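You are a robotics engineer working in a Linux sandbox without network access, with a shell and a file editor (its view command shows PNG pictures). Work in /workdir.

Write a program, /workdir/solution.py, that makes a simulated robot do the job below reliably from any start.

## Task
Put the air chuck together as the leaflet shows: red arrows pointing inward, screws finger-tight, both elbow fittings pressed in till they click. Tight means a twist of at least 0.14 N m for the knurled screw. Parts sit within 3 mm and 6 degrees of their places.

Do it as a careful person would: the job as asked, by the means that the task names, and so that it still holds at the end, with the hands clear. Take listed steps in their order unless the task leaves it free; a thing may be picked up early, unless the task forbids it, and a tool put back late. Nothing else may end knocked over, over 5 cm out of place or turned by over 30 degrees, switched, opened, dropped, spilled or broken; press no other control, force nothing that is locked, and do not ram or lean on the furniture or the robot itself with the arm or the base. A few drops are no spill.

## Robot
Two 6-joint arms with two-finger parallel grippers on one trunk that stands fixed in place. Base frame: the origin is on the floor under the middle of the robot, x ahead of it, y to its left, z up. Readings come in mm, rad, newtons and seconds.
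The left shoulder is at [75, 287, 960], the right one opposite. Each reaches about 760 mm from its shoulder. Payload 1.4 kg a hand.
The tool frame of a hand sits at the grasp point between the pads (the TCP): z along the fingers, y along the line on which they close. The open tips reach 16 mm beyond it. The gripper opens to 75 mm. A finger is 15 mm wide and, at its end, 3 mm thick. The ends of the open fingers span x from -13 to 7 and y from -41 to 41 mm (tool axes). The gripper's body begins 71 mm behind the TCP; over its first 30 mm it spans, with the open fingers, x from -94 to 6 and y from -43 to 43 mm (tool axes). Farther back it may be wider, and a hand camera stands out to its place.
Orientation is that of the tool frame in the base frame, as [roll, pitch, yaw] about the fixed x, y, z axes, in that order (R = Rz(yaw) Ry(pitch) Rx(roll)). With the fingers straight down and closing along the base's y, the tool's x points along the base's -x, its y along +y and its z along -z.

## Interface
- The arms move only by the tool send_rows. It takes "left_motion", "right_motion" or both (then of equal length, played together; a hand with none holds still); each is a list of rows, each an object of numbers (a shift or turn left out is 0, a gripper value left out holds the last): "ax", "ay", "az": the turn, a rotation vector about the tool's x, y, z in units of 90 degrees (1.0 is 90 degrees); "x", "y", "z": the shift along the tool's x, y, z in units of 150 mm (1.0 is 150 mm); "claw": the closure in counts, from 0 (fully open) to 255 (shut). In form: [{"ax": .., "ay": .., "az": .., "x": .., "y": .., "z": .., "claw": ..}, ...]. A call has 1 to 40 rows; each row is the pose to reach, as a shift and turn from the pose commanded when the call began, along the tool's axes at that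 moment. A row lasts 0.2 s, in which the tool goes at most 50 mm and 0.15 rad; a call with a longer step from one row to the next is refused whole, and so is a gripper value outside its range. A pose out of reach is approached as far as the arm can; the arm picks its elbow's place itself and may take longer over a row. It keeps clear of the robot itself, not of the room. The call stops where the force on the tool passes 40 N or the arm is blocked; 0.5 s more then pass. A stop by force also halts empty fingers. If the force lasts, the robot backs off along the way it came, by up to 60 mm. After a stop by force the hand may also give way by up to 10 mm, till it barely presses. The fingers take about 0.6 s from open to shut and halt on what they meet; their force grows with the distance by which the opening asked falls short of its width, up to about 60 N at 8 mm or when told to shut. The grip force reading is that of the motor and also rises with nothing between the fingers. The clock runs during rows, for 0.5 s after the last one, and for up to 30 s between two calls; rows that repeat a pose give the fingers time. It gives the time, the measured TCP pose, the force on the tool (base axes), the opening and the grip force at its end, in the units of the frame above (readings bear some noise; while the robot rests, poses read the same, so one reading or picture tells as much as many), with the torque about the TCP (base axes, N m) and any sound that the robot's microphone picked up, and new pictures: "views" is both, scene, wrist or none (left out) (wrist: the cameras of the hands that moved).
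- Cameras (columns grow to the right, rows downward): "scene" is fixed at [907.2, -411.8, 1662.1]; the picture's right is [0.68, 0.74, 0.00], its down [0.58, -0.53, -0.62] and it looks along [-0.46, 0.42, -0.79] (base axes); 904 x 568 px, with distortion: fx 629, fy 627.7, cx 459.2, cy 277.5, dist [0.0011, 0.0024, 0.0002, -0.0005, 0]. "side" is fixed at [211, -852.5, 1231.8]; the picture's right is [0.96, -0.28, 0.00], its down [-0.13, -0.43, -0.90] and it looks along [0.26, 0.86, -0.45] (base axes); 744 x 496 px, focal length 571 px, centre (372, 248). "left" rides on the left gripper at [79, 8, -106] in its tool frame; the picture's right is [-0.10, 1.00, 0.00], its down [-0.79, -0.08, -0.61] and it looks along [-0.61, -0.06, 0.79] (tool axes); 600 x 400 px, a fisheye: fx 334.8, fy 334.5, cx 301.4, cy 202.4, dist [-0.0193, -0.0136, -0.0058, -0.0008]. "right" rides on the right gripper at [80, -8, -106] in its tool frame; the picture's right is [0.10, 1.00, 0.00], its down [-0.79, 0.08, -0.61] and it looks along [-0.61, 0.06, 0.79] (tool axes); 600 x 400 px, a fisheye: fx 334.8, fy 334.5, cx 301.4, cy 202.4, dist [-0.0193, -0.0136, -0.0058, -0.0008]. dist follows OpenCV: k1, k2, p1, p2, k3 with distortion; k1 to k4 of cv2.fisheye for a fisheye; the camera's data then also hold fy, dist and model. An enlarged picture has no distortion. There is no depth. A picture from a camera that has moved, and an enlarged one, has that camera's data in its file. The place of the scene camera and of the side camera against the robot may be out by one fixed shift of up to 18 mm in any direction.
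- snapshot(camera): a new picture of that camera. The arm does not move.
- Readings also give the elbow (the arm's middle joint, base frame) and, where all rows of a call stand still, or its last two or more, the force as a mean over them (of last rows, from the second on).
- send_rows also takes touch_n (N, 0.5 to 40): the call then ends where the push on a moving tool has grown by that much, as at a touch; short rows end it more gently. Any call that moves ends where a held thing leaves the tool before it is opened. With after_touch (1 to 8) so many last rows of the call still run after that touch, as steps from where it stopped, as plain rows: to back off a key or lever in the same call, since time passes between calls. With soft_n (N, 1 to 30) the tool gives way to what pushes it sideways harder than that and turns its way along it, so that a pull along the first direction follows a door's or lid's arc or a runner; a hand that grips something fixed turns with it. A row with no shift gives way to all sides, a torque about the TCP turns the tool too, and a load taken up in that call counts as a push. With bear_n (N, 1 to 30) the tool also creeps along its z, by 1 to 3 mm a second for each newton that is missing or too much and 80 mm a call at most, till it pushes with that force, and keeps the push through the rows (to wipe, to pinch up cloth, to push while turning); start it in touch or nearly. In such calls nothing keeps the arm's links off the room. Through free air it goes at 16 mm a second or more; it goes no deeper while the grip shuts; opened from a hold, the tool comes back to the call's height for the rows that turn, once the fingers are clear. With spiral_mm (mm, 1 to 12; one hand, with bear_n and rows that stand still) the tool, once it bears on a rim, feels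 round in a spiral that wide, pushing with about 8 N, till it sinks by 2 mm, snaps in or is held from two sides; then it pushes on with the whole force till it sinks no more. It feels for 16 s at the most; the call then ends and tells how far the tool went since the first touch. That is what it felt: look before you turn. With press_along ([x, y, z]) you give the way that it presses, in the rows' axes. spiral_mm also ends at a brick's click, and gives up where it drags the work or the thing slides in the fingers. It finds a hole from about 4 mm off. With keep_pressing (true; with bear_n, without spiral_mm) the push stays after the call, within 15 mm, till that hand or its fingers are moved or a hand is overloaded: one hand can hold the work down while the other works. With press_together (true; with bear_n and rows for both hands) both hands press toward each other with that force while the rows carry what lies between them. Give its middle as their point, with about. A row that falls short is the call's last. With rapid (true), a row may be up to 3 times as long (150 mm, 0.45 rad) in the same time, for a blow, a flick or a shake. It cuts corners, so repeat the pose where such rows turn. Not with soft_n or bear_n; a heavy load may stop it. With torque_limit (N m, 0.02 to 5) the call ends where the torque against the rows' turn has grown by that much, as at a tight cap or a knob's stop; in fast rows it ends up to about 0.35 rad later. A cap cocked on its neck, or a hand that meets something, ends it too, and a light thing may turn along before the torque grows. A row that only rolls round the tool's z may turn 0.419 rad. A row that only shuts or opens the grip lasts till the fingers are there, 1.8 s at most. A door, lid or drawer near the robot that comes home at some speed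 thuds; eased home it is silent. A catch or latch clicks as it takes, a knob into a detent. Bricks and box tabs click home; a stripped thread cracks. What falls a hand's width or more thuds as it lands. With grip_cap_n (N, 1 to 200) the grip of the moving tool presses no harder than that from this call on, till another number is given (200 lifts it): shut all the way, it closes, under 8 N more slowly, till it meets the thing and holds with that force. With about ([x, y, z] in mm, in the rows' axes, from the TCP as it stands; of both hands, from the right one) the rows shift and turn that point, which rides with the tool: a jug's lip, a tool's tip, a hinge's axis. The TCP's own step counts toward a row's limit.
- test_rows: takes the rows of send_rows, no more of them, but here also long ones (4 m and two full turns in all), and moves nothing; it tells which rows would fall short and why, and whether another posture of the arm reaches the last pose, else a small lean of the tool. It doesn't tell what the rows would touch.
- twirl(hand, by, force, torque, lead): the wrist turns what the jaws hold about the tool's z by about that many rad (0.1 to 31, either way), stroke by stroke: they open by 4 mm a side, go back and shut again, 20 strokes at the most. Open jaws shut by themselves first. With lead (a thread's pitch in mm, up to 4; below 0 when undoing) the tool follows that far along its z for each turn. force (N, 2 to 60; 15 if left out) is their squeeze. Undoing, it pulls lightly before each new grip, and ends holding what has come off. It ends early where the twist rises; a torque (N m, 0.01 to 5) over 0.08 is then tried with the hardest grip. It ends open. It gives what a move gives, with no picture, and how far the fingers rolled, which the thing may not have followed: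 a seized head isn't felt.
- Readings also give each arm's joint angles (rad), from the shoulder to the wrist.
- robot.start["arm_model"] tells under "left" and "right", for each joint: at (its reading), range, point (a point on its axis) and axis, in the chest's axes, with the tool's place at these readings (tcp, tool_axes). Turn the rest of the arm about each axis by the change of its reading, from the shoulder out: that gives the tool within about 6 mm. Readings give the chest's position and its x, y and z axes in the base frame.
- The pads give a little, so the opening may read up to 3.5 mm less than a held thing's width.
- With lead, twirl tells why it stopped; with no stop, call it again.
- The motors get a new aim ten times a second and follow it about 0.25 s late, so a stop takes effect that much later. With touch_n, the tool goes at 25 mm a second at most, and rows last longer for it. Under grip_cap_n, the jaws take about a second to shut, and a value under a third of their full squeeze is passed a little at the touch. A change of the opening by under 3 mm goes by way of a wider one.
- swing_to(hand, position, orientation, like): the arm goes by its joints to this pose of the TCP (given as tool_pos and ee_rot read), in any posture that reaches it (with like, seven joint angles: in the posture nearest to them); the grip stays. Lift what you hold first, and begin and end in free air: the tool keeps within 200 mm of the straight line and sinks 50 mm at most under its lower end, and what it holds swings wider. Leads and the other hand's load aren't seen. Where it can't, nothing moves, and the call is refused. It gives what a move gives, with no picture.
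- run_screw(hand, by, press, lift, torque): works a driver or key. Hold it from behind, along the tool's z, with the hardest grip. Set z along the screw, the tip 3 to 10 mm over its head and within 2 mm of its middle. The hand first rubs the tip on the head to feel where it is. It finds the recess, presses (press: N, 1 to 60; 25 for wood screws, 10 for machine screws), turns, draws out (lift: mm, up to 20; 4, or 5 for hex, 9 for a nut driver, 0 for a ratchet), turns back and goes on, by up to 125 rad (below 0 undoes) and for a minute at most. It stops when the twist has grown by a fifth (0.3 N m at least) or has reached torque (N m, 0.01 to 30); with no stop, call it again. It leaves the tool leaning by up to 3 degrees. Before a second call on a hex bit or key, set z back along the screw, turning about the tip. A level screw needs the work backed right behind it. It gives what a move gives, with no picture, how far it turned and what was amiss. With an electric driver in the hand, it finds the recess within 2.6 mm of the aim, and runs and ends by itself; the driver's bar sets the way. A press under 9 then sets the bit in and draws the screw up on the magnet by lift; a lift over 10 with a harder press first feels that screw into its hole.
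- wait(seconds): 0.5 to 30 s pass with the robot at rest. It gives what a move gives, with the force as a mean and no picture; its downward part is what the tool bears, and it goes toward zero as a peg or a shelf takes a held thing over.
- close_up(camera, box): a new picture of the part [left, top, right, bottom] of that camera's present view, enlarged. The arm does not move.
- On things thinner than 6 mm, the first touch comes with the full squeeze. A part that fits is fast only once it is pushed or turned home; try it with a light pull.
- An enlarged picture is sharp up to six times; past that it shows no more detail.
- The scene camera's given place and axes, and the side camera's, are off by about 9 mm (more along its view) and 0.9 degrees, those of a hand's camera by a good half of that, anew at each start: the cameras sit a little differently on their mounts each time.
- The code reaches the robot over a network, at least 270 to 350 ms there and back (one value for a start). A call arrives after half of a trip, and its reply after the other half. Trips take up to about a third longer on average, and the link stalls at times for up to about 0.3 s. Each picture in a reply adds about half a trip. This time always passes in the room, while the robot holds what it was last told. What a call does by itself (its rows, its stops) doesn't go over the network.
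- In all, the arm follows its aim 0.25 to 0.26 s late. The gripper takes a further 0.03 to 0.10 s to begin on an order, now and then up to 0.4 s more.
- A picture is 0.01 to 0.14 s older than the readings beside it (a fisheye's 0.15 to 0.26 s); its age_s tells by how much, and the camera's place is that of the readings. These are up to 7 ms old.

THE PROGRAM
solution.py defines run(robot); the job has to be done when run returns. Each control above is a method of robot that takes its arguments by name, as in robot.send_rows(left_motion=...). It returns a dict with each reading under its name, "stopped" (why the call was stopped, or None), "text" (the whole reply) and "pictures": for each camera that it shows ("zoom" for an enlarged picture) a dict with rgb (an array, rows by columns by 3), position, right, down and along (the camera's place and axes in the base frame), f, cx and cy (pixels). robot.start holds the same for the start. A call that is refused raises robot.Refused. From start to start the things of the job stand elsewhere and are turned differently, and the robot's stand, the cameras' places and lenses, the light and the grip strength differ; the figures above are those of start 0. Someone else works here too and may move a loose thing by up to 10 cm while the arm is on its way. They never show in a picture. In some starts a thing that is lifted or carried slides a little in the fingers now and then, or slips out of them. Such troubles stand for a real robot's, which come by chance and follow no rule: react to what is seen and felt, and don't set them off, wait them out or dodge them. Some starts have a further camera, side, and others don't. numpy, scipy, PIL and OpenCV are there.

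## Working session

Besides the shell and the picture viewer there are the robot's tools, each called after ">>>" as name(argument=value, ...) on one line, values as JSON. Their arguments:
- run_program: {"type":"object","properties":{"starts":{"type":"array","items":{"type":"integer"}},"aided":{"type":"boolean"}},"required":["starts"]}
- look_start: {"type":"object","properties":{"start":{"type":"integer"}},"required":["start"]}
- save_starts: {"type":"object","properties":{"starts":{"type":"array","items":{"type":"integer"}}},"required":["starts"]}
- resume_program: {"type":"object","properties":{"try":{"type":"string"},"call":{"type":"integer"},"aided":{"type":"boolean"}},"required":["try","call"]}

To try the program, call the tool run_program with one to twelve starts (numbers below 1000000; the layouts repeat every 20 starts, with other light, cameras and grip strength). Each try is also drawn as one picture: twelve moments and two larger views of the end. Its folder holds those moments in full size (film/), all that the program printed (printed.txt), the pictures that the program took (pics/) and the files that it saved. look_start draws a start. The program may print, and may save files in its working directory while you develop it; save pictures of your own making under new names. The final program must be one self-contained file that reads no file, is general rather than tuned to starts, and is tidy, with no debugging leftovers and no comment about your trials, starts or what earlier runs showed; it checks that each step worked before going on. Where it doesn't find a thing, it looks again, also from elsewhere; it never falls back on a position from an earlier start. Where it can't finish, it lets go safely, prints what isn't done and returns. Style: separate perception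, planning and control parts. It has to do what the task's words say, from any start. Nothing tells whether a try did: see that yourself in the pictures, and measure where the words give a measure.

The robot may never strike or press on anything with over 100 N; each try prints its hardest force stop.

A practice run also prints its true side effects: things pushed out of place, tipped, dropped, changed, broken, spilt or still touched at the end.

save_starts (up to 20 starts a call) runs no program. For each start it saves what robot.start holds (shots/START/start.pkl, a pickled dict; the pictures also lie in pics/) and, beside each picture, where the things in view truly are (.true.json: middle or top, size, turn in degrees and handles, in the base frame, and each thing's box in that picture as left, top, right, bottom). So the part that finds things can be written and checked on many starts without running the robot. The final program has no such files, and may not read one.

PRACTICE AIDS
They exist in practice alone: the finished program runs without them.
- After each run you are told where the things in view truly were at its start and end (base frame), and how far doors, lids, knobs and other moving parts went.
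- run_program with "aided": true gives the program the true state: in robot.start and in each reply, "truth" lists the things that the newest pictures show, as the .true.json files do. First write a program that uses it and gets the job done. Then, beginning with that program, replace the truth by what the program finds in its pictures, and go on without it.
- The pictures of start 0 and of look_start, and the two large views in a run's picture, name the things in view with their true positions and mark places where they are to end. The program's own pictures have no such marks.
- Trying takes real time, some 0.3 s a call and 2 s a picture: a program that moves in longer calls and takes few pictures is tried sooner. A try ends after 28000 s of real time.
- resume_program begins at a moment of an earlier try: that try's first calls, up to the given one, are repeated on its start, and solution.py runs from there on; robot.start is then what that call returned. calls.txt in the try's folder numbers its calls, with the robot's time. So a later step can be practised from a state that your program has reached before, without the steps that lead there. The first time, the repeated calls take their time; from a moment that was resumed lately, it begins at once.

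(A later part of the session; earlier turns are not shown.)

```bash
cd /workdir; wc -l src/*.py dev/*.py | tail -50; ls runs | tail -30
```

```text
    28 dev/exp.py
    23 dev/fr.py
    11 dev/fr2.py
     6 dev/fr3.py
    59 dev/h.py
     7 dev/hx.py
    27 dev/kin.py
    27 dev/kin0.py
    13 dev/ld.py
    30 dev/lib0.py
    16 dev/mont.py
    29 dev/p1.py
    36 dev/parfit.py
    27 dev/pf.py
    16 dev/qz.py
     7 dev/qz2.py
    44 dev/qz3.py
    22 dev/r1.py
    19 dev/r2.py
    12 dev/r3.py
    26 dev/recal.py
    22 dev/rect.py
    97 dev/shp.py
     8 dev/t1.py
    13 dev/t2.py
    15 dev/t3.py
    15 dev/t4.py
    11 dev/t5.py
    29 dev/t6.py
    14 dev/t7.py
    18 dev/tile.py
     6 dev/v1.py
    14 dev/v2.py
    23 dev/v3.py
    19 dev/v4.py
     4 dev/v5.py
     4 dev/v6.py
    17 dev/v7.py
    13 dev/v8.py
    22 dev/x1.py
    17 dev/x2.py
    34 dev/x3.py
    10 dev/x4.py
    12 dev/x5.py
     8 dev/x6.py
    42 dev/x7.py
    11 dev/x8.py
    14 dev/x9.py
    57 dev/xa.py
  3304 total
014_start0
014_start1
014_start2
014_start3
014_start4
014_start5
015_start1
015_start2
015_start3
015_start4
015_start5
016_start2
017_start4
018_start4
019_start4
020_start4
021_start4
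022_start4
023_start100
023_start101
023_start102
023_start103
023_start104
023_start105
023_start106
023_start107
023_start108
023_start109
023_start110
023_start111
```

```bash
cd /workdir; cat src/a_base.py src/f_hand.py
```

```text
import cv2
import numpy as np
from scipy.spatial.transform import Rotation

# ======================================================================================
# Geometry helpers. Lengths are in mm; a pose is a 4 x 4 matrix.
# ======================================================================================

UP = np.array([0.0, 0.0, 1.0])
DEG = np.pi / 180


def pose(p=(0, 0, 0), R=None):
    T = np.eye(4)
    T[:3, 3] = p
    if R is not None:
        T[:3, :3] = R
    return T


def rot(v):
    return cv2.Rodrigues(np.asarray(v, float))[0]


def rotvec(R):
    return Rotation.from_matrix(R[:3, :3]).as_rotvec()


def yawed(degrees):
    return rot(UP * degrees * DEG)


def flat(x, y, z, yaw=0.0):
    return pose((x, y, z), yawed(yaw))


def yaw_of(T):
    return np.arctan2(T[1, 0] - T[0, 1], T[0, 0] + T[1, 1]) / DEG


def tilt_of(T):
    return np.arccos(np.clip(T[2, 2], -1, 1)) / DEG


def wrap(degrees, period=360.0):
    return (degrees + period / 2) % period - period / 2


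def inv(T):
    return pose(-T[:3, :3].T @ T[:3, 3], T[:3, :3].T)


def apply(T, P):
    return np.asarray(P, float) @ T[:3, :3].T + T[:3, 3]


def twist(d):
    """The pose of a shift d[:3] and a turn d[3:]."""
    return pose(d[:3], rot(d[3:]))


def untwist(T):
    return np.r_[T[:3, 3], rotvec(T)]


def shifted(T, d):
    return pose(T[:3, 3] + d, T[:3, :3])


def turned(T, v, about):
    """T turned by the rotation vector v about a point, both in the base frame."""
    R = rot(v)
    return pose(about - R @ about, R) @ T


def norm(v):
    return float(np.linalg.norm(v))


def unit(v):
    return np.asarray(v, float) / max(norm(v), 1e-9)


def spread(shift, turn):
    """Information matrix of a pose with these standard deviations (mm, degrees)."""
    s = np.r_[np.broadcast_to(shift, 3), np.broadcast_to(turn, 3) * DEG]
    return np.diag(1 / s ** 2)


# ======================================================================================
# Control: one arm with its gripper and camera
# ======================================================================================


class Failure(Exception):
    """A step did not work."""


class NotSeen(Failure):
    """A look gave nothing to go by."""


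class Stopped(Failure):
    """A move ended before its last row."""


def claw_for(width):
    return float(np.clip(255 * (1 - width / 75), 0, 255))


def read_pose(reply, side):
    return pose(reply[side + '_tool_pos'], Rotation.from_euler('xyz', reply[side + '_ee_rot']).as_matrix())


def camera_pose(picture):
    axes = np.array([picture['right'], picture['down'], picture['along']]).T
    return pose(picture['position'], Rotation.from_matrix(axes).as_matrix())


def row_length(A, B):
    """The step between two poses, as a share of a long row."""
    d = untwist(inv(A) @ B)
    return max(norm(d[:3]) / 44, norm(d[3:]) / 0.135)


class Hand:
    """Sends joint aims as rows. The aims lead the joints by what their friction and the load take."""

    STIFFNESS = np.array([80.0, 80, 80, 10, 10, 10])
    FRICTION = np.array([5.0, 17, 10, 8, 11, 8]) * 1e-3

    def __init__(self, robot, side):
        self.robot, self.side, self.other = robot, side, None
        picture = robot.start['pictures'][side]
        self.lens = {k: picture[k] for k in ('f', 'fy', 'cx', 'cy', 'dist')}
        self.frame = np.array(picture['rgb'].shape[1::-1])
        self.model = ArmModel(side, inv(read_pose(robot.start, side)) @ camera_pose(picture))
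        self.linkage = self.model.linkage
        self.take(robot.start)
        self.aim = self.linkage.inverse(read_pose(robot.start, side))
        self.leads = np.outer([-1, 1], self.FRICTION)
        self.way = np.zeros(6)
        self.fix = np.eye(4)
        self.load = None
        self.heard = ''

    def take(self, reply):
        """Joint angles from the coarse joint readings and the finer pose reading together."""
        q, read = np.delete(reply[self.side + '_joint angles'], 2), read_pose(reply, self.side)
        T = self.linkage.forward(q)
        J, W = self.linkage.jacobian(q, T[:3, 3]), spread(0.08, 0.07)
        error = np.r_[read[:3, 3] - T[:3, 3], rotvec(read @ inv(T))]
        self.q = q + np.linalg.solve(J.T @ W @ J + np.eye(6) / 0.0007 ** 2, J.T @ W @ error)
        self.width = reply[self.side + '_grip_width']

    @property
    def strain(self):
        return self.aim - self.q

    @property
    def T(self):
        """The tool's pose: the arm's model, with the correction from the last sight of the chuck."""
        return self.fix @ self.model.tool(self.q, self.strain)

    @property
    def camera(self):
        return self.T @ self.model.mount

    @property
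    def carried(self):
        """The pose of the part in the fingers; load holds it in the tool's frame."""
        return self.T @ self.load.T

    @property
    def solids(self):
        return [(Gripper(self.width), self.T)] + ([(self.load.kind.shape, self.carried)] if self.load else [])

    @property
    def balls(self):
        return arm_balls(self.model, self.q, self.width)

    def joints(self, T, strain=None):
        return self.model.joints(inv(self.fix) @ T, self.strain if strain is None else strain)

    def play(self, aims, width=None, **options):
        """Runs joint aims, one a row unless a step is too long. Raises Stopped where the arm stops short."""
        rows = []
        for a, b in zip([self.aim, *aims], aims):
            n = int(row_length(self.linkage.forward(a), self.linkage.forward(b)) * 1.02) + 1
            rows += list(np.linspace(a, b, n + 1)[1:])
        for first in range(0, len(rows), 40):
            base, motion = inv(self.linkage.forward(self.aim)), []
            for q in rows[first:first + 40]:
                step = untwist(base @ self.linkage.forward(q)) / np.repeat([150, np.pi / 2], 3)
                motion.append(dict(zip(('x', 'y', 'z', 'ax', 'ay', 'az'), map(float, step))))
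                if width is not None:
                    motion[-1]['claw'] = claw_for(width)
            reply = self.robot.send_rows(**{self.side + '_motion': motion}, **options)
            self.take(reply)
            self.other.take(reply)
            self.aim = np.array(q)
            self.heard += str(reply.get('heard', ''))
            if reply['stopped'] or 'out of reach' in reply:
                self.aim, self.way = self.q.copy(), np.zeros(6)
                raise Stopped(reply['stopped'] or f'the {self.side} arm fell short')
        return reply

    def effort(self, q, force, point, torque=(0, 0, 0)):
        """The lead with which the tool exerts a force (N) at a point of its own frame, and a torque (N m)."""
        J = self.linkage.jacobian(q, apply(self.linkage.forward(q), point))
        return (J[:3].T @ force / 1000 + J[3:].T @ torque) / self.STIFFNESS

    def lead(self, q, way):
        """The lead that bears the load and takes the share way of each joint's friction."""
        lead = self.leads.mean(0) + way * (self.leads[1] - self.leads[0]) / 2
        return lead + self.effort(q, UP * self.load.kind.weight, self.load.middle) if self.load else lead

    def resting_lead(self, q, way):
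        return self.lead(q, np.where(way < 0, -1, 1) * [0.65, 0.35, 0.35, 0.35, 0.4, 0.4])

    def learn(self, target, moved):
        """Corrects the leads of the joints that have just moved by what they fell short."""
        for j in np.flatnonzero(moved):
            k = int(self.way[j] > 0)
            change = np.clip(0.6 * (target[j] - self.q[j]), -0.008, 0.008)
            self.leads[k, j] += change
            self.leads[1 - k, j] += change * (0.5 if 0 < j < 4 else -0.5)
        middle, half = self.leads.mean(0), (self.leads[1] - self.leads[0]) / 2
        half = np.clip(half, 0.3 * self.FRICTION, 1.8 * self.FRICTION)
        self.leads = np.clip(middle, -0.04, 0.04) + np.outer([-1, 1], half)

    def paced(self, path, pace):
        """The path cut into rows that gather speed and lose it gently."""
        poses = [self.linkage.forward(q) for q in path]
        at = np.r_[0, np.cumsum([row_length(A, B) + 1e-6 for A, B in zip(poses, poses[1:])])]
        marks = [0.0]
        while marks[-1] < at[-1]:
            marks.append(marks[-1] + min(pace, 0.12 + 0.8 * marks[-1], 0.03 + 0.4 * (at[-1] - marks[-1])))
        return np.array([np.interp(marks[1:], at, joint) for joint in np.transpose(path)]).T

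    def follow(self, path, width=None, pace=0.85, free=True):
        """Goes along a path of joint angles and comes to rest at its end."""
        last, aims, run = self.q, [], np.zeros(6)
        for q in self.paced([self.q, *path], pace):
            self.way = np.clip(self.way + (q - last) / 0.001, -1, 1)
            run = np.where((q - last) * run < 0, 0, run) + q - last
            aims.append(q + self.lead(q, self.way))
            last = q
        self.play(aims + [aims[-1]] * 2 + [last + self.resting_lead(last, self.way)], width)
        say('   follow', self.side, 'err', (self.q - last) * 1e3, 'way', self.way, 'run', run * 1e3)  #DBG
        TRACE.append(dict(side=self.side, q=self.q, target=last, aim=aims[-1], way=self.way, run=run, free=free, pace=pace, load=self.load and self.load.kind.name, lead=self.lead(last, self.way) - self.leads.mean(0) - self.way * (self.leads[1] - self.leads[0]) / 2))  #DBG
        if free:
            self.learn(last, np.abs(run) > 0.004)

    def line(self, T, level_first=0.5):
        """Joint angles along a line to the tool pose T, of which the level shift and the turn come first."""
        A, q = self.T, self.joints(T)
        strain = self.resting_lead(q, np.where(np.abs(q - self.q) > 0.004, q - self.q, self.way))
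        shift, turn = T[:3, 3] - A[:3, 3], rotvec(T @ inv(A))
        path = []
        for u in np.linspace(0, 1, int(norm(shift) / 4 + norm(turn) / 0.05) + 3)[1:]:
            v = min(u / level_first, 1)
            B = pose(A[:3, 3] + shift * [v, v, u], rot(turn * v) @ A[:3, :3])
            path.append(within_limits(self.joints(B, self.strain + (strain - self.strain) * v)))
        return path

    def move(self, T, width=None, pace=0.3, free=True):
        self.follow(self.line(T), width, pace, free)

    def poise(self, T, width=None):
        """Moves to the pose T, and again as long as the fingertips are well off their place."""
        for _ in range(5):
            off = apply(self.T, FINGERTIP) - apply(T, FINGERTIP)
            say('  poise', off)  #DBG
            if norm(off[:2]) < 2.5 and -2.2 < off[2] < 3:
                return
            self.move(T, width, pace=0.2)

    def rise(self, height, width=None):
        self.move(shifted(self.T, UP * height), width, free=False)

    def nudge(self, step, free=True):
        """Turns only those joints for which step is not zero."""
        moved, target = step != 0, self.q + step
        self.way = np.where(moved, np.sign(step), self.way)
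        ramp = [self.q + step * u + self.lead(target, self.way) for u in (0, 0.5, 1, 1, 1)]
        self.play([np.where(moved, aim, self.aim) for aim in ramp + [target + self.resting_lead(target, self.way)]])
        say('   nudge', step * 1e3, 'err', (self.q - target) * 1e3)  #DBG
        self.learn(target, moved & free)

    def relax(self):
        """Takes all pressure off, where the tool is."""
        rest = self.q + self.resting_lead(self.q, self.way)
        self.play(list(np.linspace(self.aim, rest, 3 + int(np.abs(rest - self.aim).max() / 0.05))[1:]))

    def press(self, point, force, sway=0.0, shift=np.zeros(3)):
        """Pushes a point of the tool straight down, swaying round with a level force so that it finds its way.

        The aim also moves on by shift. Ends still pushing.
        """
        q, aims = self.q, []
        step = self.joints(shifted(self.T, shift)) - self.joints(self.T)
        self.way = np.tanh(step / 0.004)
        self.way[1] = 1
        ramp = int(max(3, norm(shift) / 3, force / 2.5))
        for k in range(1, ramp + (13 if sway else 3)):
            u, level = min(k / ramp, 1), sway * np.clip((k - ramp + 1) / 3, 0, 1) * (k < ramp + 11)
            F = np.array([level * np.cos(k * np.pi / 4), level * np.sin(k * np.pi / 4), -force * u])
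            at = q + step * u
            aims.append(at + self.lead(at, self.way) + self.effort(at, F, point, UP * level * 0.06 * (-1) ** (k // 2)))
        return self.play(aims)

    def wring(self, path, force, pace, **options):
        """Follows a path that turns a fixed thing clockwise, pushing it down; returns the twist read at its end (N m)."""
        last, aims = self.q, []
        for q in self.paced([self.q, *path], pace):
            self.way = np.clip(self.way + (q - last) / 0.001, -1, 1)
            aims.append(q + self.lead(q, self.way) + self.effort(q, -UP * force, FINGERTIP))
            last = q
        return self.play(aims + [aims[-1]] * 2, **options)[self.side + '_torque'][2]

    def set_jaws(self, width, force=200):
        return self.play([self.aim] * 2, width, grip_cap_n=force)

    def picture(self, points, margin=6):
        """An enlarged picture that takes in these points."""
        X = apply(inv(self.camera), points)
        r = np.hypot(X[:, 0], X[:, 1])
        angle = np.minimum(np.arctan2(r, X[:, 2]), 1.2)
        bent = angle * np.polyval([*self.lens['dist'][::-1], 1], angle ** 2) / np.maximum(r, 1e-6)
        uv = X[:, :2] * bent[:, None] * [self.lens['f'], self.lens['fy']] + [self.lens['cx'], self.lens['cy']]
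        low, high = np.maximum(uv.min(0) - margin, [90, 0]), np.minimum(uv.max(0) + margin, self.frame - [90, 0])
        if np.any(high - low < 20):
            raise NotSeen('the place to look at is out of sight')
        return self.robot.close_up(camera=self.side, box=[int(v) for v in (*low, *high)])['pictures']['zoom']
```

```bash
cd /workdir; cat src/g_cell.py src/h_handle.py
```

```text
# ======================================================================================
# The work cell: both hands, what is known of the bench, and the ways to look and to travel
# ======================================================================================

BODY = Body()


def ring_of_points(centre, radius, heights=(0,)):
    a = np.arange(12) * np.pi / 6
    return np.vstack([centre + np.c_[radius * np.cos(a), radius * np.sin(a), np.full(12, z)] for z in heights])


class Cell:
    def __init__(self, robot):
        self.left, self.right = self.hands = Hand(robot, 'left'), Hand(robot, 'right')
        self.left.other, self.right.other = self.right, self.left
        self.body = flat(560, 0, 804)
        self.loose, self.fitted = [], []

    def hand(self, side):
        return self.left if side == 'left' else self.right

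    @property
    def models(self):
        return {hand.side: hand.model for hand in self.hands}

    def level(self, z):
        return self.body[2, 3] + z

    def solids(self, but=None):
        """Everything known on the bench."""
        return [(BODY, self.body)] + [thing.solid for thing in self.fitted + self.loose if thing is not but]

    # ---- travelling

    def travel(self, hand, T, width=None, but=None):
        """Takes the tool to the pose T over everything on the bench; the other arm makes way if need be."""
        hand.fix = np.eye(4)
        points = Gripper(hand.width if width is None else width).hull(hand.model.mount)[::2]
        if hand.load:
            points = np.vstack([points, apply(hand.load.T, hand.load.kind.shape.edges(np.full(3, 300.0))[0])])
        solids = self.solids(but) + [level_solid(self.level(TRAY))]
        path = plan_path(hand.model, hand.q, within_limits(hand.joints(T)), points, solids)
        gaps = [balls_gap(arm_balls(hand.model, q, 75), hand.other.balls) for q in path[::2]]
        if min(gaps) < min(gaps[0] - 3, 10) and not hand.other.load:
            self.park(hand.other)
        hand.follow(path[1:], width, 0.5 if hand.load else 0.85)

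    def park(self, hand):
        self.travel(hand, self.lookout(hand), 75)

    def lookout(self, hand, out=330, aside=300, tilt=12):
        return pose((out, aside * hand.linkage.sign, self.level(156)), tool_turn(0, tilt))

    # ---- looking

    def view(self, hand, points):
        return View(hand.picture(points), hand.camera, hand.solids[:1] + hand.other.solids[:1])

    def register(self, hand, centre, radius, extra=()):
        """A view of the chuck round a point; the chuck's edges in it tell where the camera truly is."""
        view = self.view(hand, ring_of_points(centre, radius, (-0.3 * radius, 0.3 * radius)))
        covers = [thing for thing in self.fitted if thing.kind is COVER]
        chuck = Group([(BODY, np.eye(4))] + [(COVER.shape, inv(self.body) @ thing.T) for thing in covers])
        others = [thing.solid for thing in self.fitted if thing.kind is not COVER] + list(extra)
        others += hand.solids[1:] + hand.other.solids[1:]
        prior = prior_about(self.body, pose(centre), 2.0, 0.4)
        fit = fit_shape(view, chuck, self.body, prior, 2.5, others)
        if fit.share < 0.68:
            starts = search_shape(view, chuck, self.body, 10, (0,), 1.0, others, level=False)
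            fits = [fit_shape(view, chuck, self.body, prior / 4, 4, others, T) for T in starts]
            fit = max([fit, *fits], key=lambda f: f.share)
        correction = self.body @ inv(fit.T)
        say('  register', hand.side, 'share %.2f' % fit.share, fit.count, 'corr', apply(correction, centre) - centre, rotvec(correction) / DEG)  #DBG
        if fit.share > 0.5 and fit.count > 60:
            hand.fix = correction @ hand.fix
            view.camera = hand.camera
            view.blockers = hand.solids[:1] + hand.other.solids[:1]
            view.chuck = (chuck, self.body)  #DBG
            return view
        shot('register', view, [(chuck, fit.T)], others)  #DBG
        raise NotSeen('the chuck is not recognised')

    def watch(self, watcher, shape, T, across=None, shunned=()):
        """Puts a hand's camera where it sees a part, if given then across the line of sight from another eye."""
        solids = self.solids() + watcher.other.solids[:1] + [level_solid(self.level(TRAY))]
        tool = plan_look(watcher.model, shape, T, solids, watcher.other.balls, across, shunned)
        if tool is None:
            raise NotSeen('there is no place to watch from')
        say(' watch from', tool[:3, 3], heading_of(tool), 180 - tilt_of(tool))  #DBG
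        self.travel(watcher, tool, 75)

    def sights(self, hand, thing):
        """Two views of a thing in the chuck: from where the cameras are if they see it, or else from new places."""
        shape, views, eyes = thing.kind.shape, [], []
        for tries, looker in enumerate([hand, hand.other, hand, hand, hand.other, hand]):
            try:
                if tries > 1:
                    self.park(looker.other)
                    self.watch(looker, shape, thing.T, views[0].camera[:3, 3] if views else None, eyes)
                eye, seen = looker.camera[:3, 3], apply(inv(looker.camera), thing.middle)
                hiding = self.solids(thing) + hand.solids + hand.other.solids
                if tries > 1 or (norm(seen[:2]) < 0.55 * seen[2] < 190 and share_shown(eye, shape, thing.T, hiding) > 0.6):
                    eyes.append(eye)
                    views.append(self.register(looker, thing.middle, max(shape.radius + 14, 65), [thing.solid]))
            except NotSeen:
                continue
            if len(views) == 2:
                break
        return views

    # ---- calibration

    def sight_fingers(self, hand, calibration):
        """Finds where the camera sits on the hand from its own fingers."""
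        T, info, mount = np.eye(4), spread(8, 0.5), hand.model.mount
        for width, span in ((75, 8), (25, 0)):
            hand.set_jaws(width)
            corners = [(0, -width / 2 - 22, 20), (0, width / 2 + 22, 20), (7, 0, -30), (16, 0, 32)]
            view = View(hand.picture(apply(hand.T, corners)), mount)
            offsets = {(a * 0.7 - c * 0.6, b, a * 0.6 + c * 0.8) for a in (-span, 0, span) for b in (-span, 0, span)
                       for c in (-span, 0, span)}
            fit = max((fit_shape(view, Fingertips(width), T, info, 2 + span / 2, start=shifted(T, d)) for d in offsets),
                      key=lambda f: f.share)
            say('tips', hand.side, width, fit.share, untwist(fit.T) * [1, 1, 1, 57, 57, 57])  #DBG
            if fit.share < 0.7:
                return False
            T, info = fit.T, info + fit.info
        calibration.add_seat(hand.side, inv(T) @ mount, info)
        return True

    def sight_body(self, hand, calibration, span):
        """Adds a sighting of the chuck body, which may be span mm off its supposed place."""
        view = self.view(hand, ring_of_points(apply(self.body, (-10, 0, 0)), 85 + span / 2, (0, -35)))
        wide = span > 30
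        starts = search_shape(view, BODY, self.body, span, range(-12, 13, 3) if wide else (-2, 0, 2), 4 if wide else 2,
                              keep=5 if wide else 3)
        fit = max((fit_shape(view, BODY, T, spread(15, 4), 8 if wide else 4) for T in starts), key=lambda f: f.share)
        say('body', hand.side, 'share %.2f' % fit.share, fit.count, 'off', untwist(inv(self.body) @ fit.T) * [1, 1, 1, 57, 57, 57])  #DBG
        if fit.share < 0.68:
            shot('body', view, [(BODY, fit.T)])  #DBG
            return False
        calibration.add(hand.side, hand.q, hand.strain, inv(fit.T) @ view.camera, fit.info)
        self.body = calibration.body
        return True

    def calibrate(self):
        """Finds the chuck body, and from several sides of it the errors of both arms."""
        calibration = Calibration(self.models, self.body[:3, 3])
        for hand in self.hands:
            hand.follow([hand.joints(self.lookout(hand, 380, 300, 0))], 75)
        stations = [(260, -30, 40, 10), (220, -85, 25, 10), (220, 12, 28, 10), (170, -30, 22, 0), (200, -55, 38, 15),
                    (300, -5, 30, 0), (260, -60, 30, 15), (240, -15, 35, 15), (200, -45, 28, 10)]
        for hand in self.hands:
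            for aside in (300, 380, 220):
                if self.sight_fingers(hand, calibration):
                    break
                self.travel(hand, self.lookout(hand, 420, aside, 10))
            else:
                raise Failure(f'the {hand.side} camera does not find its fingers')
            sightings = 0
            for distance, heading, elevation, above in stations:
                T = look_pose(hand.model, self.body[:3, 3], distance, heading * hand.linkage.sign, elevation, above)
                if sightings < 6 and hand.model.room(T) > 0.02:
                    self.travel(hand, T, 75)
                    sightings += self.sight_body(hand, calibration, 18 if sightings else 80)
            if sightings < 4:
                raise Failure('the chuck body is not found')
            self.park(hand)
        say('calibrated', calibration.place, *[h.model.values * np.r_[[1e3] * 18, 1, 1, 1, 1e3, 1e3, 1e3] for h in self.hands], sep='\n')  #DBG

    # ---- finding loose parts

    def survey(self, hand, kinds, station=(330, 300, 12), reach=(320, 740, 90, 540)):
        """Looks over one half of the bench and notes the parts of these kinds that it sees."""
        sign = hand.linkage.sign
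        self.travel(hand, self.lookout(hand, *station), 75)
        area = (*reach[:2], *sorted(sign * np.array(reach[2:])))
        view = self.view(hand, [(x, y, self.level(TRAY)) for x in area[:2] for y in area[2:]])
        for kind in kinds:
            self.loose = [thing for thing in self.loose if thing.kind is not kind or thing.T[1, 3] * sign < 0]
            support = [level_solid(self.level(TRAY if kind is SCREW else kind.level) - 1)]
            box = area if kind.big else (area[0], 530, *area[2:])
            poses = scan(view, kind, pose((0, 0, self.level(kind.level))), box, support, 3 if kind.big else 8)
            for fit in sorted((refine(view, kind, T, support) for T in poses), key=lambda f: -f.share):
                thing = Thing(kind, fit.T, fit.share)
                taken = clearance(apply(fit.T, kind.marks), self.solids()) < 4
                if fit.share > (0.42 if kind.big else 0.62) and fit.count > 40 and not taken:
                    self.loose.append(thing)
        say('survey', *[(t.kind.name, round(t.share, 2), *t.T[:3, 3].round().tolist(), round(float(yaw_of(t.T)))) for t in self.loose])  #DBG
        shot('survey', view, [t.solid for t in self.loose])  #DBG


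# ======================================================================================
# Handling: taking a part up, bringing it over its seat, and setting it in
# ======================================================================================


class Handler:
    def __init__(self, cell):
        self.cell = cell

    def look_at(self, hand, thing, span):
        """Measures a loose thing anew with the hand's own camera."""
        shape = thing.kind.shape
        view = self.cell.view(hand, ring_of_points(thing.middle, shape.radius + span + 4, (-12, 12)))
        others = [level_solid(thing.ground - 1)] + self.cell.solids(thing)
        fit = refine(view, thing.kind, thing.T, others, span, 10 if span > 4 else 0, 3)
        say(' look', thing.kind.name, 'share %.2f' % fit.share, fit.count, 'moved', fit.T[:3, 3] - thing.T[:3, 3], 'yaw %.1f' % yaw_of(fit.T))  #DBG
        shot('look', view, [(shape, fit.T)], others)  #DBG
        if fit.share < 0.5:
            self.cell.loose.remove(thing)
            raise Failure(f'the {thing.kind.name} is not where it was')
        turn = norm(rotvec(fit.T @ inv(thing.T))) / DEG
        thing.update(fit, view.camera[:3, 3])
        if turn > 20:
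            raise Failure(f'the {thing.kind.name} lies turned')

    def take(self, thing, move):
        """Grips a loose thing and lifts it."""
        cell, kind, hold, grip = self.cell, thing.kind, move.grip.hold, move.grip.T
        hand, opening = cell.hand(move.grip.side), hold.width + 2 * move.start.spare
        thing.T = planned = move.start.T

        def tool(lift=0.0):
            level = pose(thing.T[:3, 3], yawed(yaw_of(thing.T @ inv(planned))) @ planned[:3, :3])
            return shifted(level @ grip, UP * lift)

        cell.travel(hand, tool(55), min(opening + 20, 75))
        self.look_at(hand, thing, 8)
        hand.move(tool(25), opening)
        for _ in range(4):
            hand.move(tool(), pace=0.2)
            self.look_at(hand, thing, 3)
            off = hand.T[:3, :3].T @ (tool()[:3, 3] - hand.T[:3, 3])
            say(' grasp off', off, rotvec(inv(hand.T) @ tool()) / DEG)  #DBG
            if norm(off) < 2.0:
                break
            hand.rise(6)
        hand.set_jaws(0, kind.squeeze)
        say(' gripped', hand.width)  #DBG
        cell.loose.remove(thing)
        if abs(hand.width + 1 - hold.width) > 3.5:
            hand.set_jaws(opening)
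            hand.rise(40)
            raise Failure(f'the {kind.name} is not in the fingers')
        seen = inv(hand.T) @ thing.T
        tip = apply(seen, hold.point)
        square = turned(inv(grip), [0, rotvec(seen @ grip)[1], 0], FINGERTIP)
        hand.load = Thing(kind, shifted(square, (tip - FINGERTIP) * [1, 0, 1]))
        hand.rise(32)
        weigh(hand)  #DBG

    def set_down(self, hand, T, spare):
        """Stands the carried part on the bench at the pose T."""
        self.cell.travel(hand, shifted(T, UP * 16) @ inv(hand.load.T))
        hand.move(shifted(T, UP * 3) @ inv(hand.load.T), pace=0.15)
        hand.press(hand.load.middle, 1.2, shift=-3 * UP)
        say(' set down', untwist(inv(T) @ hand.carried) * [1, 1, 1, 57, 57, 57])  #DBG
        hand.relax()
        thing = self.let_go(hand, spare, 35)
        thing.T, thing.handed = pose([*thing.T[:2, 3], T[2, 3]], T[:3, :3]), True
        self.cell.loose.append(thing)

    def both_views(self, hand, centre, radius):
        """Views of the carried part by its own camera and, if it finds the chuck from somewhere, by the other."""
        cell, watcher, eyes = self.cell, hand.other, []
        views = [cell.register(hand, centre, radius)]
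        for tries in range(3):
            try:
                if tries:
                    cell.watch(watcher, hand.load.kind.shape, hand.carried, hand.camera[:3, 3], eyes)
                eyes.append(watcher.camera[:3, 3])
                return views + [cell.register(watcher, centre, radius)]
            except NotSeen:
                continue
        return views

    def measure(self, hand):
        """Measures the carried part against the chuck."""
        cell, load = self.cell, hand.load
        centre = apply(hand.carried, load.kind.shape.middle)
        radius = max(load.kind.shape.radius + 14, 55)
        views = self.both_views(hand, centre - UP * 8, radius)
        for view in views:
            view.blockers = hand.solids[:1] + hand.other.solids[:1]
        prior = prior_about(hand.carried, hand.T @ pose(FINGERTIP), [2, 0.5, 2], [3, 3, 3] if load.kind.big else [1, 3, 1])
        starts = [hand.carried]
        fit = fit_shape(views, load.kind.shape, hand.carried, prior, 2.5, cell.solids())
        if fit.share < 0.65:
            starts = [shifted(turned(hand.carried, hand.T[:3, 1] * a * DEG, apply(hand.T, FINGERTIP)), hand.T[:3, :3] @ d)
                      for a in (-8, 0, 8) for d in ((0, 0, 0), (3, 0, 0), (-3, 0, 0), (0, 0, 3), (0, 0, -3))]
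            fits = [fit_shape(views, load.kind.shape, hand.carried, prior / 4, 3, cell.solids(), T) for T in starts]
            fit = max([fit, *fits], key=lambda f: f.share)
        say(' measure share %.2f' % fit.share, fit.count, 'change', untwist(inv(hand.carried) @ fit.T) * [1, 1, 1, 57, 57, 57])  #DBG
        for view in views:  #DBG
            shot('measure', view, [(load.kind.shape, fit.T), view.chuck], cell.solids()[1:])  #DBG
        if fit.share < 0.4:
            raise Failure(f'the {load.kind.name} is not seen in the fingers')
        load.T = inv(hand.T) @ fit.T

    def landing(self, hand, foot, height):
        """Where a point of the tool comes down to this height if the shoulder alone moves; and the Jacobian."""
        point = apply(hand.T, foot)
        J = hand.linkage.jacobian(hand.q + hand.model.values[:6], point)[:3]
        return point + J[:, 1] * (height - point[2]) / J[2, 1], J - np.outer(J[:, 1], J[2] / J[2, 1]), J

    def approach(self, hand, mouth, gap=5.0):
        """Brings the part gap mm over the pose mouth, on the line along which the shoulder alone lowers it."""
        for _ in range(3):
            J = hand.linkage.jacobian(hand.joints(mouth @ inv(hand.load.T)), mouth[:3, 3])[:3, 1]
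            over = shifted(mouth, J / J[2] * gap)
            if hand.carried[2, 3] < over[2, 3] + 5:
                hand.rise(over[2, 3] + 8 - hand.carried[2, 3])
            hand.move(over @ inv(hand.load.T), pace=0.2)
            off, turn = self.errors(hand, mouth)
            say(' approach off', off, 'turn', turn, 'height %.1f' % (hand.carried[2, 3] - mouth[2, 3]))  #DBG
            if norm(off) < 3 and norm(turn) < 1.5 and hand.carried[2, 3] > mouth[2, 3] + 1.2:
                return

    def errors(self, hand, mouth):
        """By how much the part would miss the pose mouth: level shift (mm) and turn (degrees)."""
        point = self.landing(hand, hand.load.T[:3, 3], mouth[2, 3])[0]
        return (mouth[:3, 3] - point)[:2], rotvec(mouth @ inv(hand.carried)) / DEG

    def trim(self, hand, mouth, play=0.7):
        """Turns two wrist joints a little, till the part would come down on the pose mouth."""
        for _ in range(4):
            off = self.errors(hand, mouth)[0]
            say('  trim off', off)  #DBG
            if norm(off) < play:
                return
            J = self.landing(hand, hand.load.T[:3, 3], mouth[2, 3])[1][:2, 3:5]
            step = np.linalg.solve(J.T @ J + 100 * np.eye(2), J.T @ off)
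            step[np.abs(step) * np.linalg.norm(J, axis=0) < play / 2] = 0
            hand.nudge(np.r_[0, 0, 0, step, 0])

    def land(self, hand, height):
        """Lowers the part to this height with the shoulder alone."""
        J = self.landing(hand, hand.load.T[:3, 3], height)[2]
        hand.nudge(np.eye(6)[1] * (height - hand.carried[2, 3]) / J[2, 1], free=False)

    def enter(self, hand, mouth):
        """Sways the part on the rim of its seat; returns whether it has sunk in."""
        for sway in (0.4, 1.0, 1.8):
            off = (mouth - hand.carried)[:3, 3]
            hand.press(hand.load.T[:3, 3], 1.8, sway, [*off[:2], min(off[2], 0)])
            say(' swayed', apply(inv(mouth), hand.carried[:3, 3]), rotvec(inv(mouth) @ hand.carried) / DEG)  #DBG
            if hand.carried[2, 3] < mouth[2, 3] - 2.2:
                return True
        return False

    def bed(self, hand, goal):
        """Pushes a part that has entered its seat down to the pose goal; returns whether it is there."""
        for force in (1.5, 2.5, 4.0):
            off = (goal - hand.carried)[:3, 3]
            hand.press(hand.load.T[:3, 3], force, 0.3 * force, [*off[:2], min(off[2], 0)])
            off = (goal - hand.carried)[:3, 3]
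            say(' bedded', apply(inv(goal), hand.carried[:3, 3]), rotvec(inv(goal) @ hand.carried) / DEG)  #DBG
            if off[2] > -1.5 and (norm(off[:2]) < 1.2 or hand.load.kind is not SLIDE):
                break
        return off[2] > -2

    def insert(self, hand, goal, hold):
        """Sets the carried part into its seat, as far as the fingers let it go without force."""
        cell, kind = self.cell, hand.load.kind
        if hold.short:
            far = apply(goal, -hold.point * [1, 1, 0])
            goal = turned(goal, np.cross(unit(goal[:3, 3] - far), UP) * hold.short / (2 * norm(hold.point[:2])), far)
        mouth = shifted(goal, UP * kind.depth)
        rim = cell.level(0) if kind is SPRING else mouth[2, 3]
        over = shifted(mouth, UP * (rim - mouth[2, 3] + 16))
        cell.travel(hand, over @ inv(hand.load.T))
        cell.watch(hand.other, kind.shape, hand.carried, hand.camera[:3, 3])
        for attempt in range(6):
            self.measure(hand)
            self.approach(hand, mouth)
            if kind is SPRING:
                cell.register(hand, apply(hand.carried, (0, 0, 45)), 70)
            else:
                self.measure(hand)
            self.trim(hand, mouth)
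            self.land(hand, mouth[2, 3] - 1.5)
            say(' landed', apply(inv(mouth), hand.carried[:3, 3]), rotvec(inv(goal) @ hand.carried) / DEG)  #DBG
            done = self.enter(hand, mouth) and self.bed(hand, shifted(goal, UP * kind.proud))
            hand.relax()
            if done:
                return
            hand.rise(over[2, 3] - hand.carried[2, 3])
        raise Failure(f'the {kind.name} does not go in')

    def click_in(self, hand):
        """Pushes a fitting that stands in its port harder and harder, till it clicks."""
        hand.heard = ''
        for force in (12, 15, 19):
            reply = hand.press(hand.load.T[:3, 3], force)
            say(' click?', force, apply(inv(self.cell.body), hand.carried[:3, 3]), reply[hand.side + '_force'], hand.heard)  #DBG
            hand.relax()
            if 'snap' in hand.heard or 'click' in hand.heard:
                return
        raise Failure('the fitting does not click')

    def let_go(self, hand, spare, rise):
        """Opens the fingers by spare mm a side and lifts them off; returns the thing as it was let go."""
        thing = Thing(hand.load.kind, hand.carried)
        hand.load = None
        hand.relax()
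        hand.set_jaws(hand.width + 1 + 2 * spare)
        hand.rise(rise)
        return thing

    def inspect(self, hand, thing):
        """Measures a thing in the chuck from two sides."""
        cell, shape = self.cell, thing.kind.shape
        views = cell.sights(hand, thing)
        starts = [shifted(thing.T, UP * z) for z in (0, 2.5, 5)]
        fits = [fit_shape(views, shape, T, spread(2, 3), 2.5, cell.solids(thing)) for T in starts]
        fit = max(fits, key=lambda f: f.share)
        say(' INSPECT', thing.kind.name, 'share %.2f' % fit.share, fit.count, untwist(inv(thing.T) @ fit.T) * [1, 1, 1, 57, 57, 57])  #DBG
        for view in views:  #DBG
            shot('inspect', view, [(shape, fit.T), view.chuck], cell.solids()[1:])  #DBG
        return fit
```

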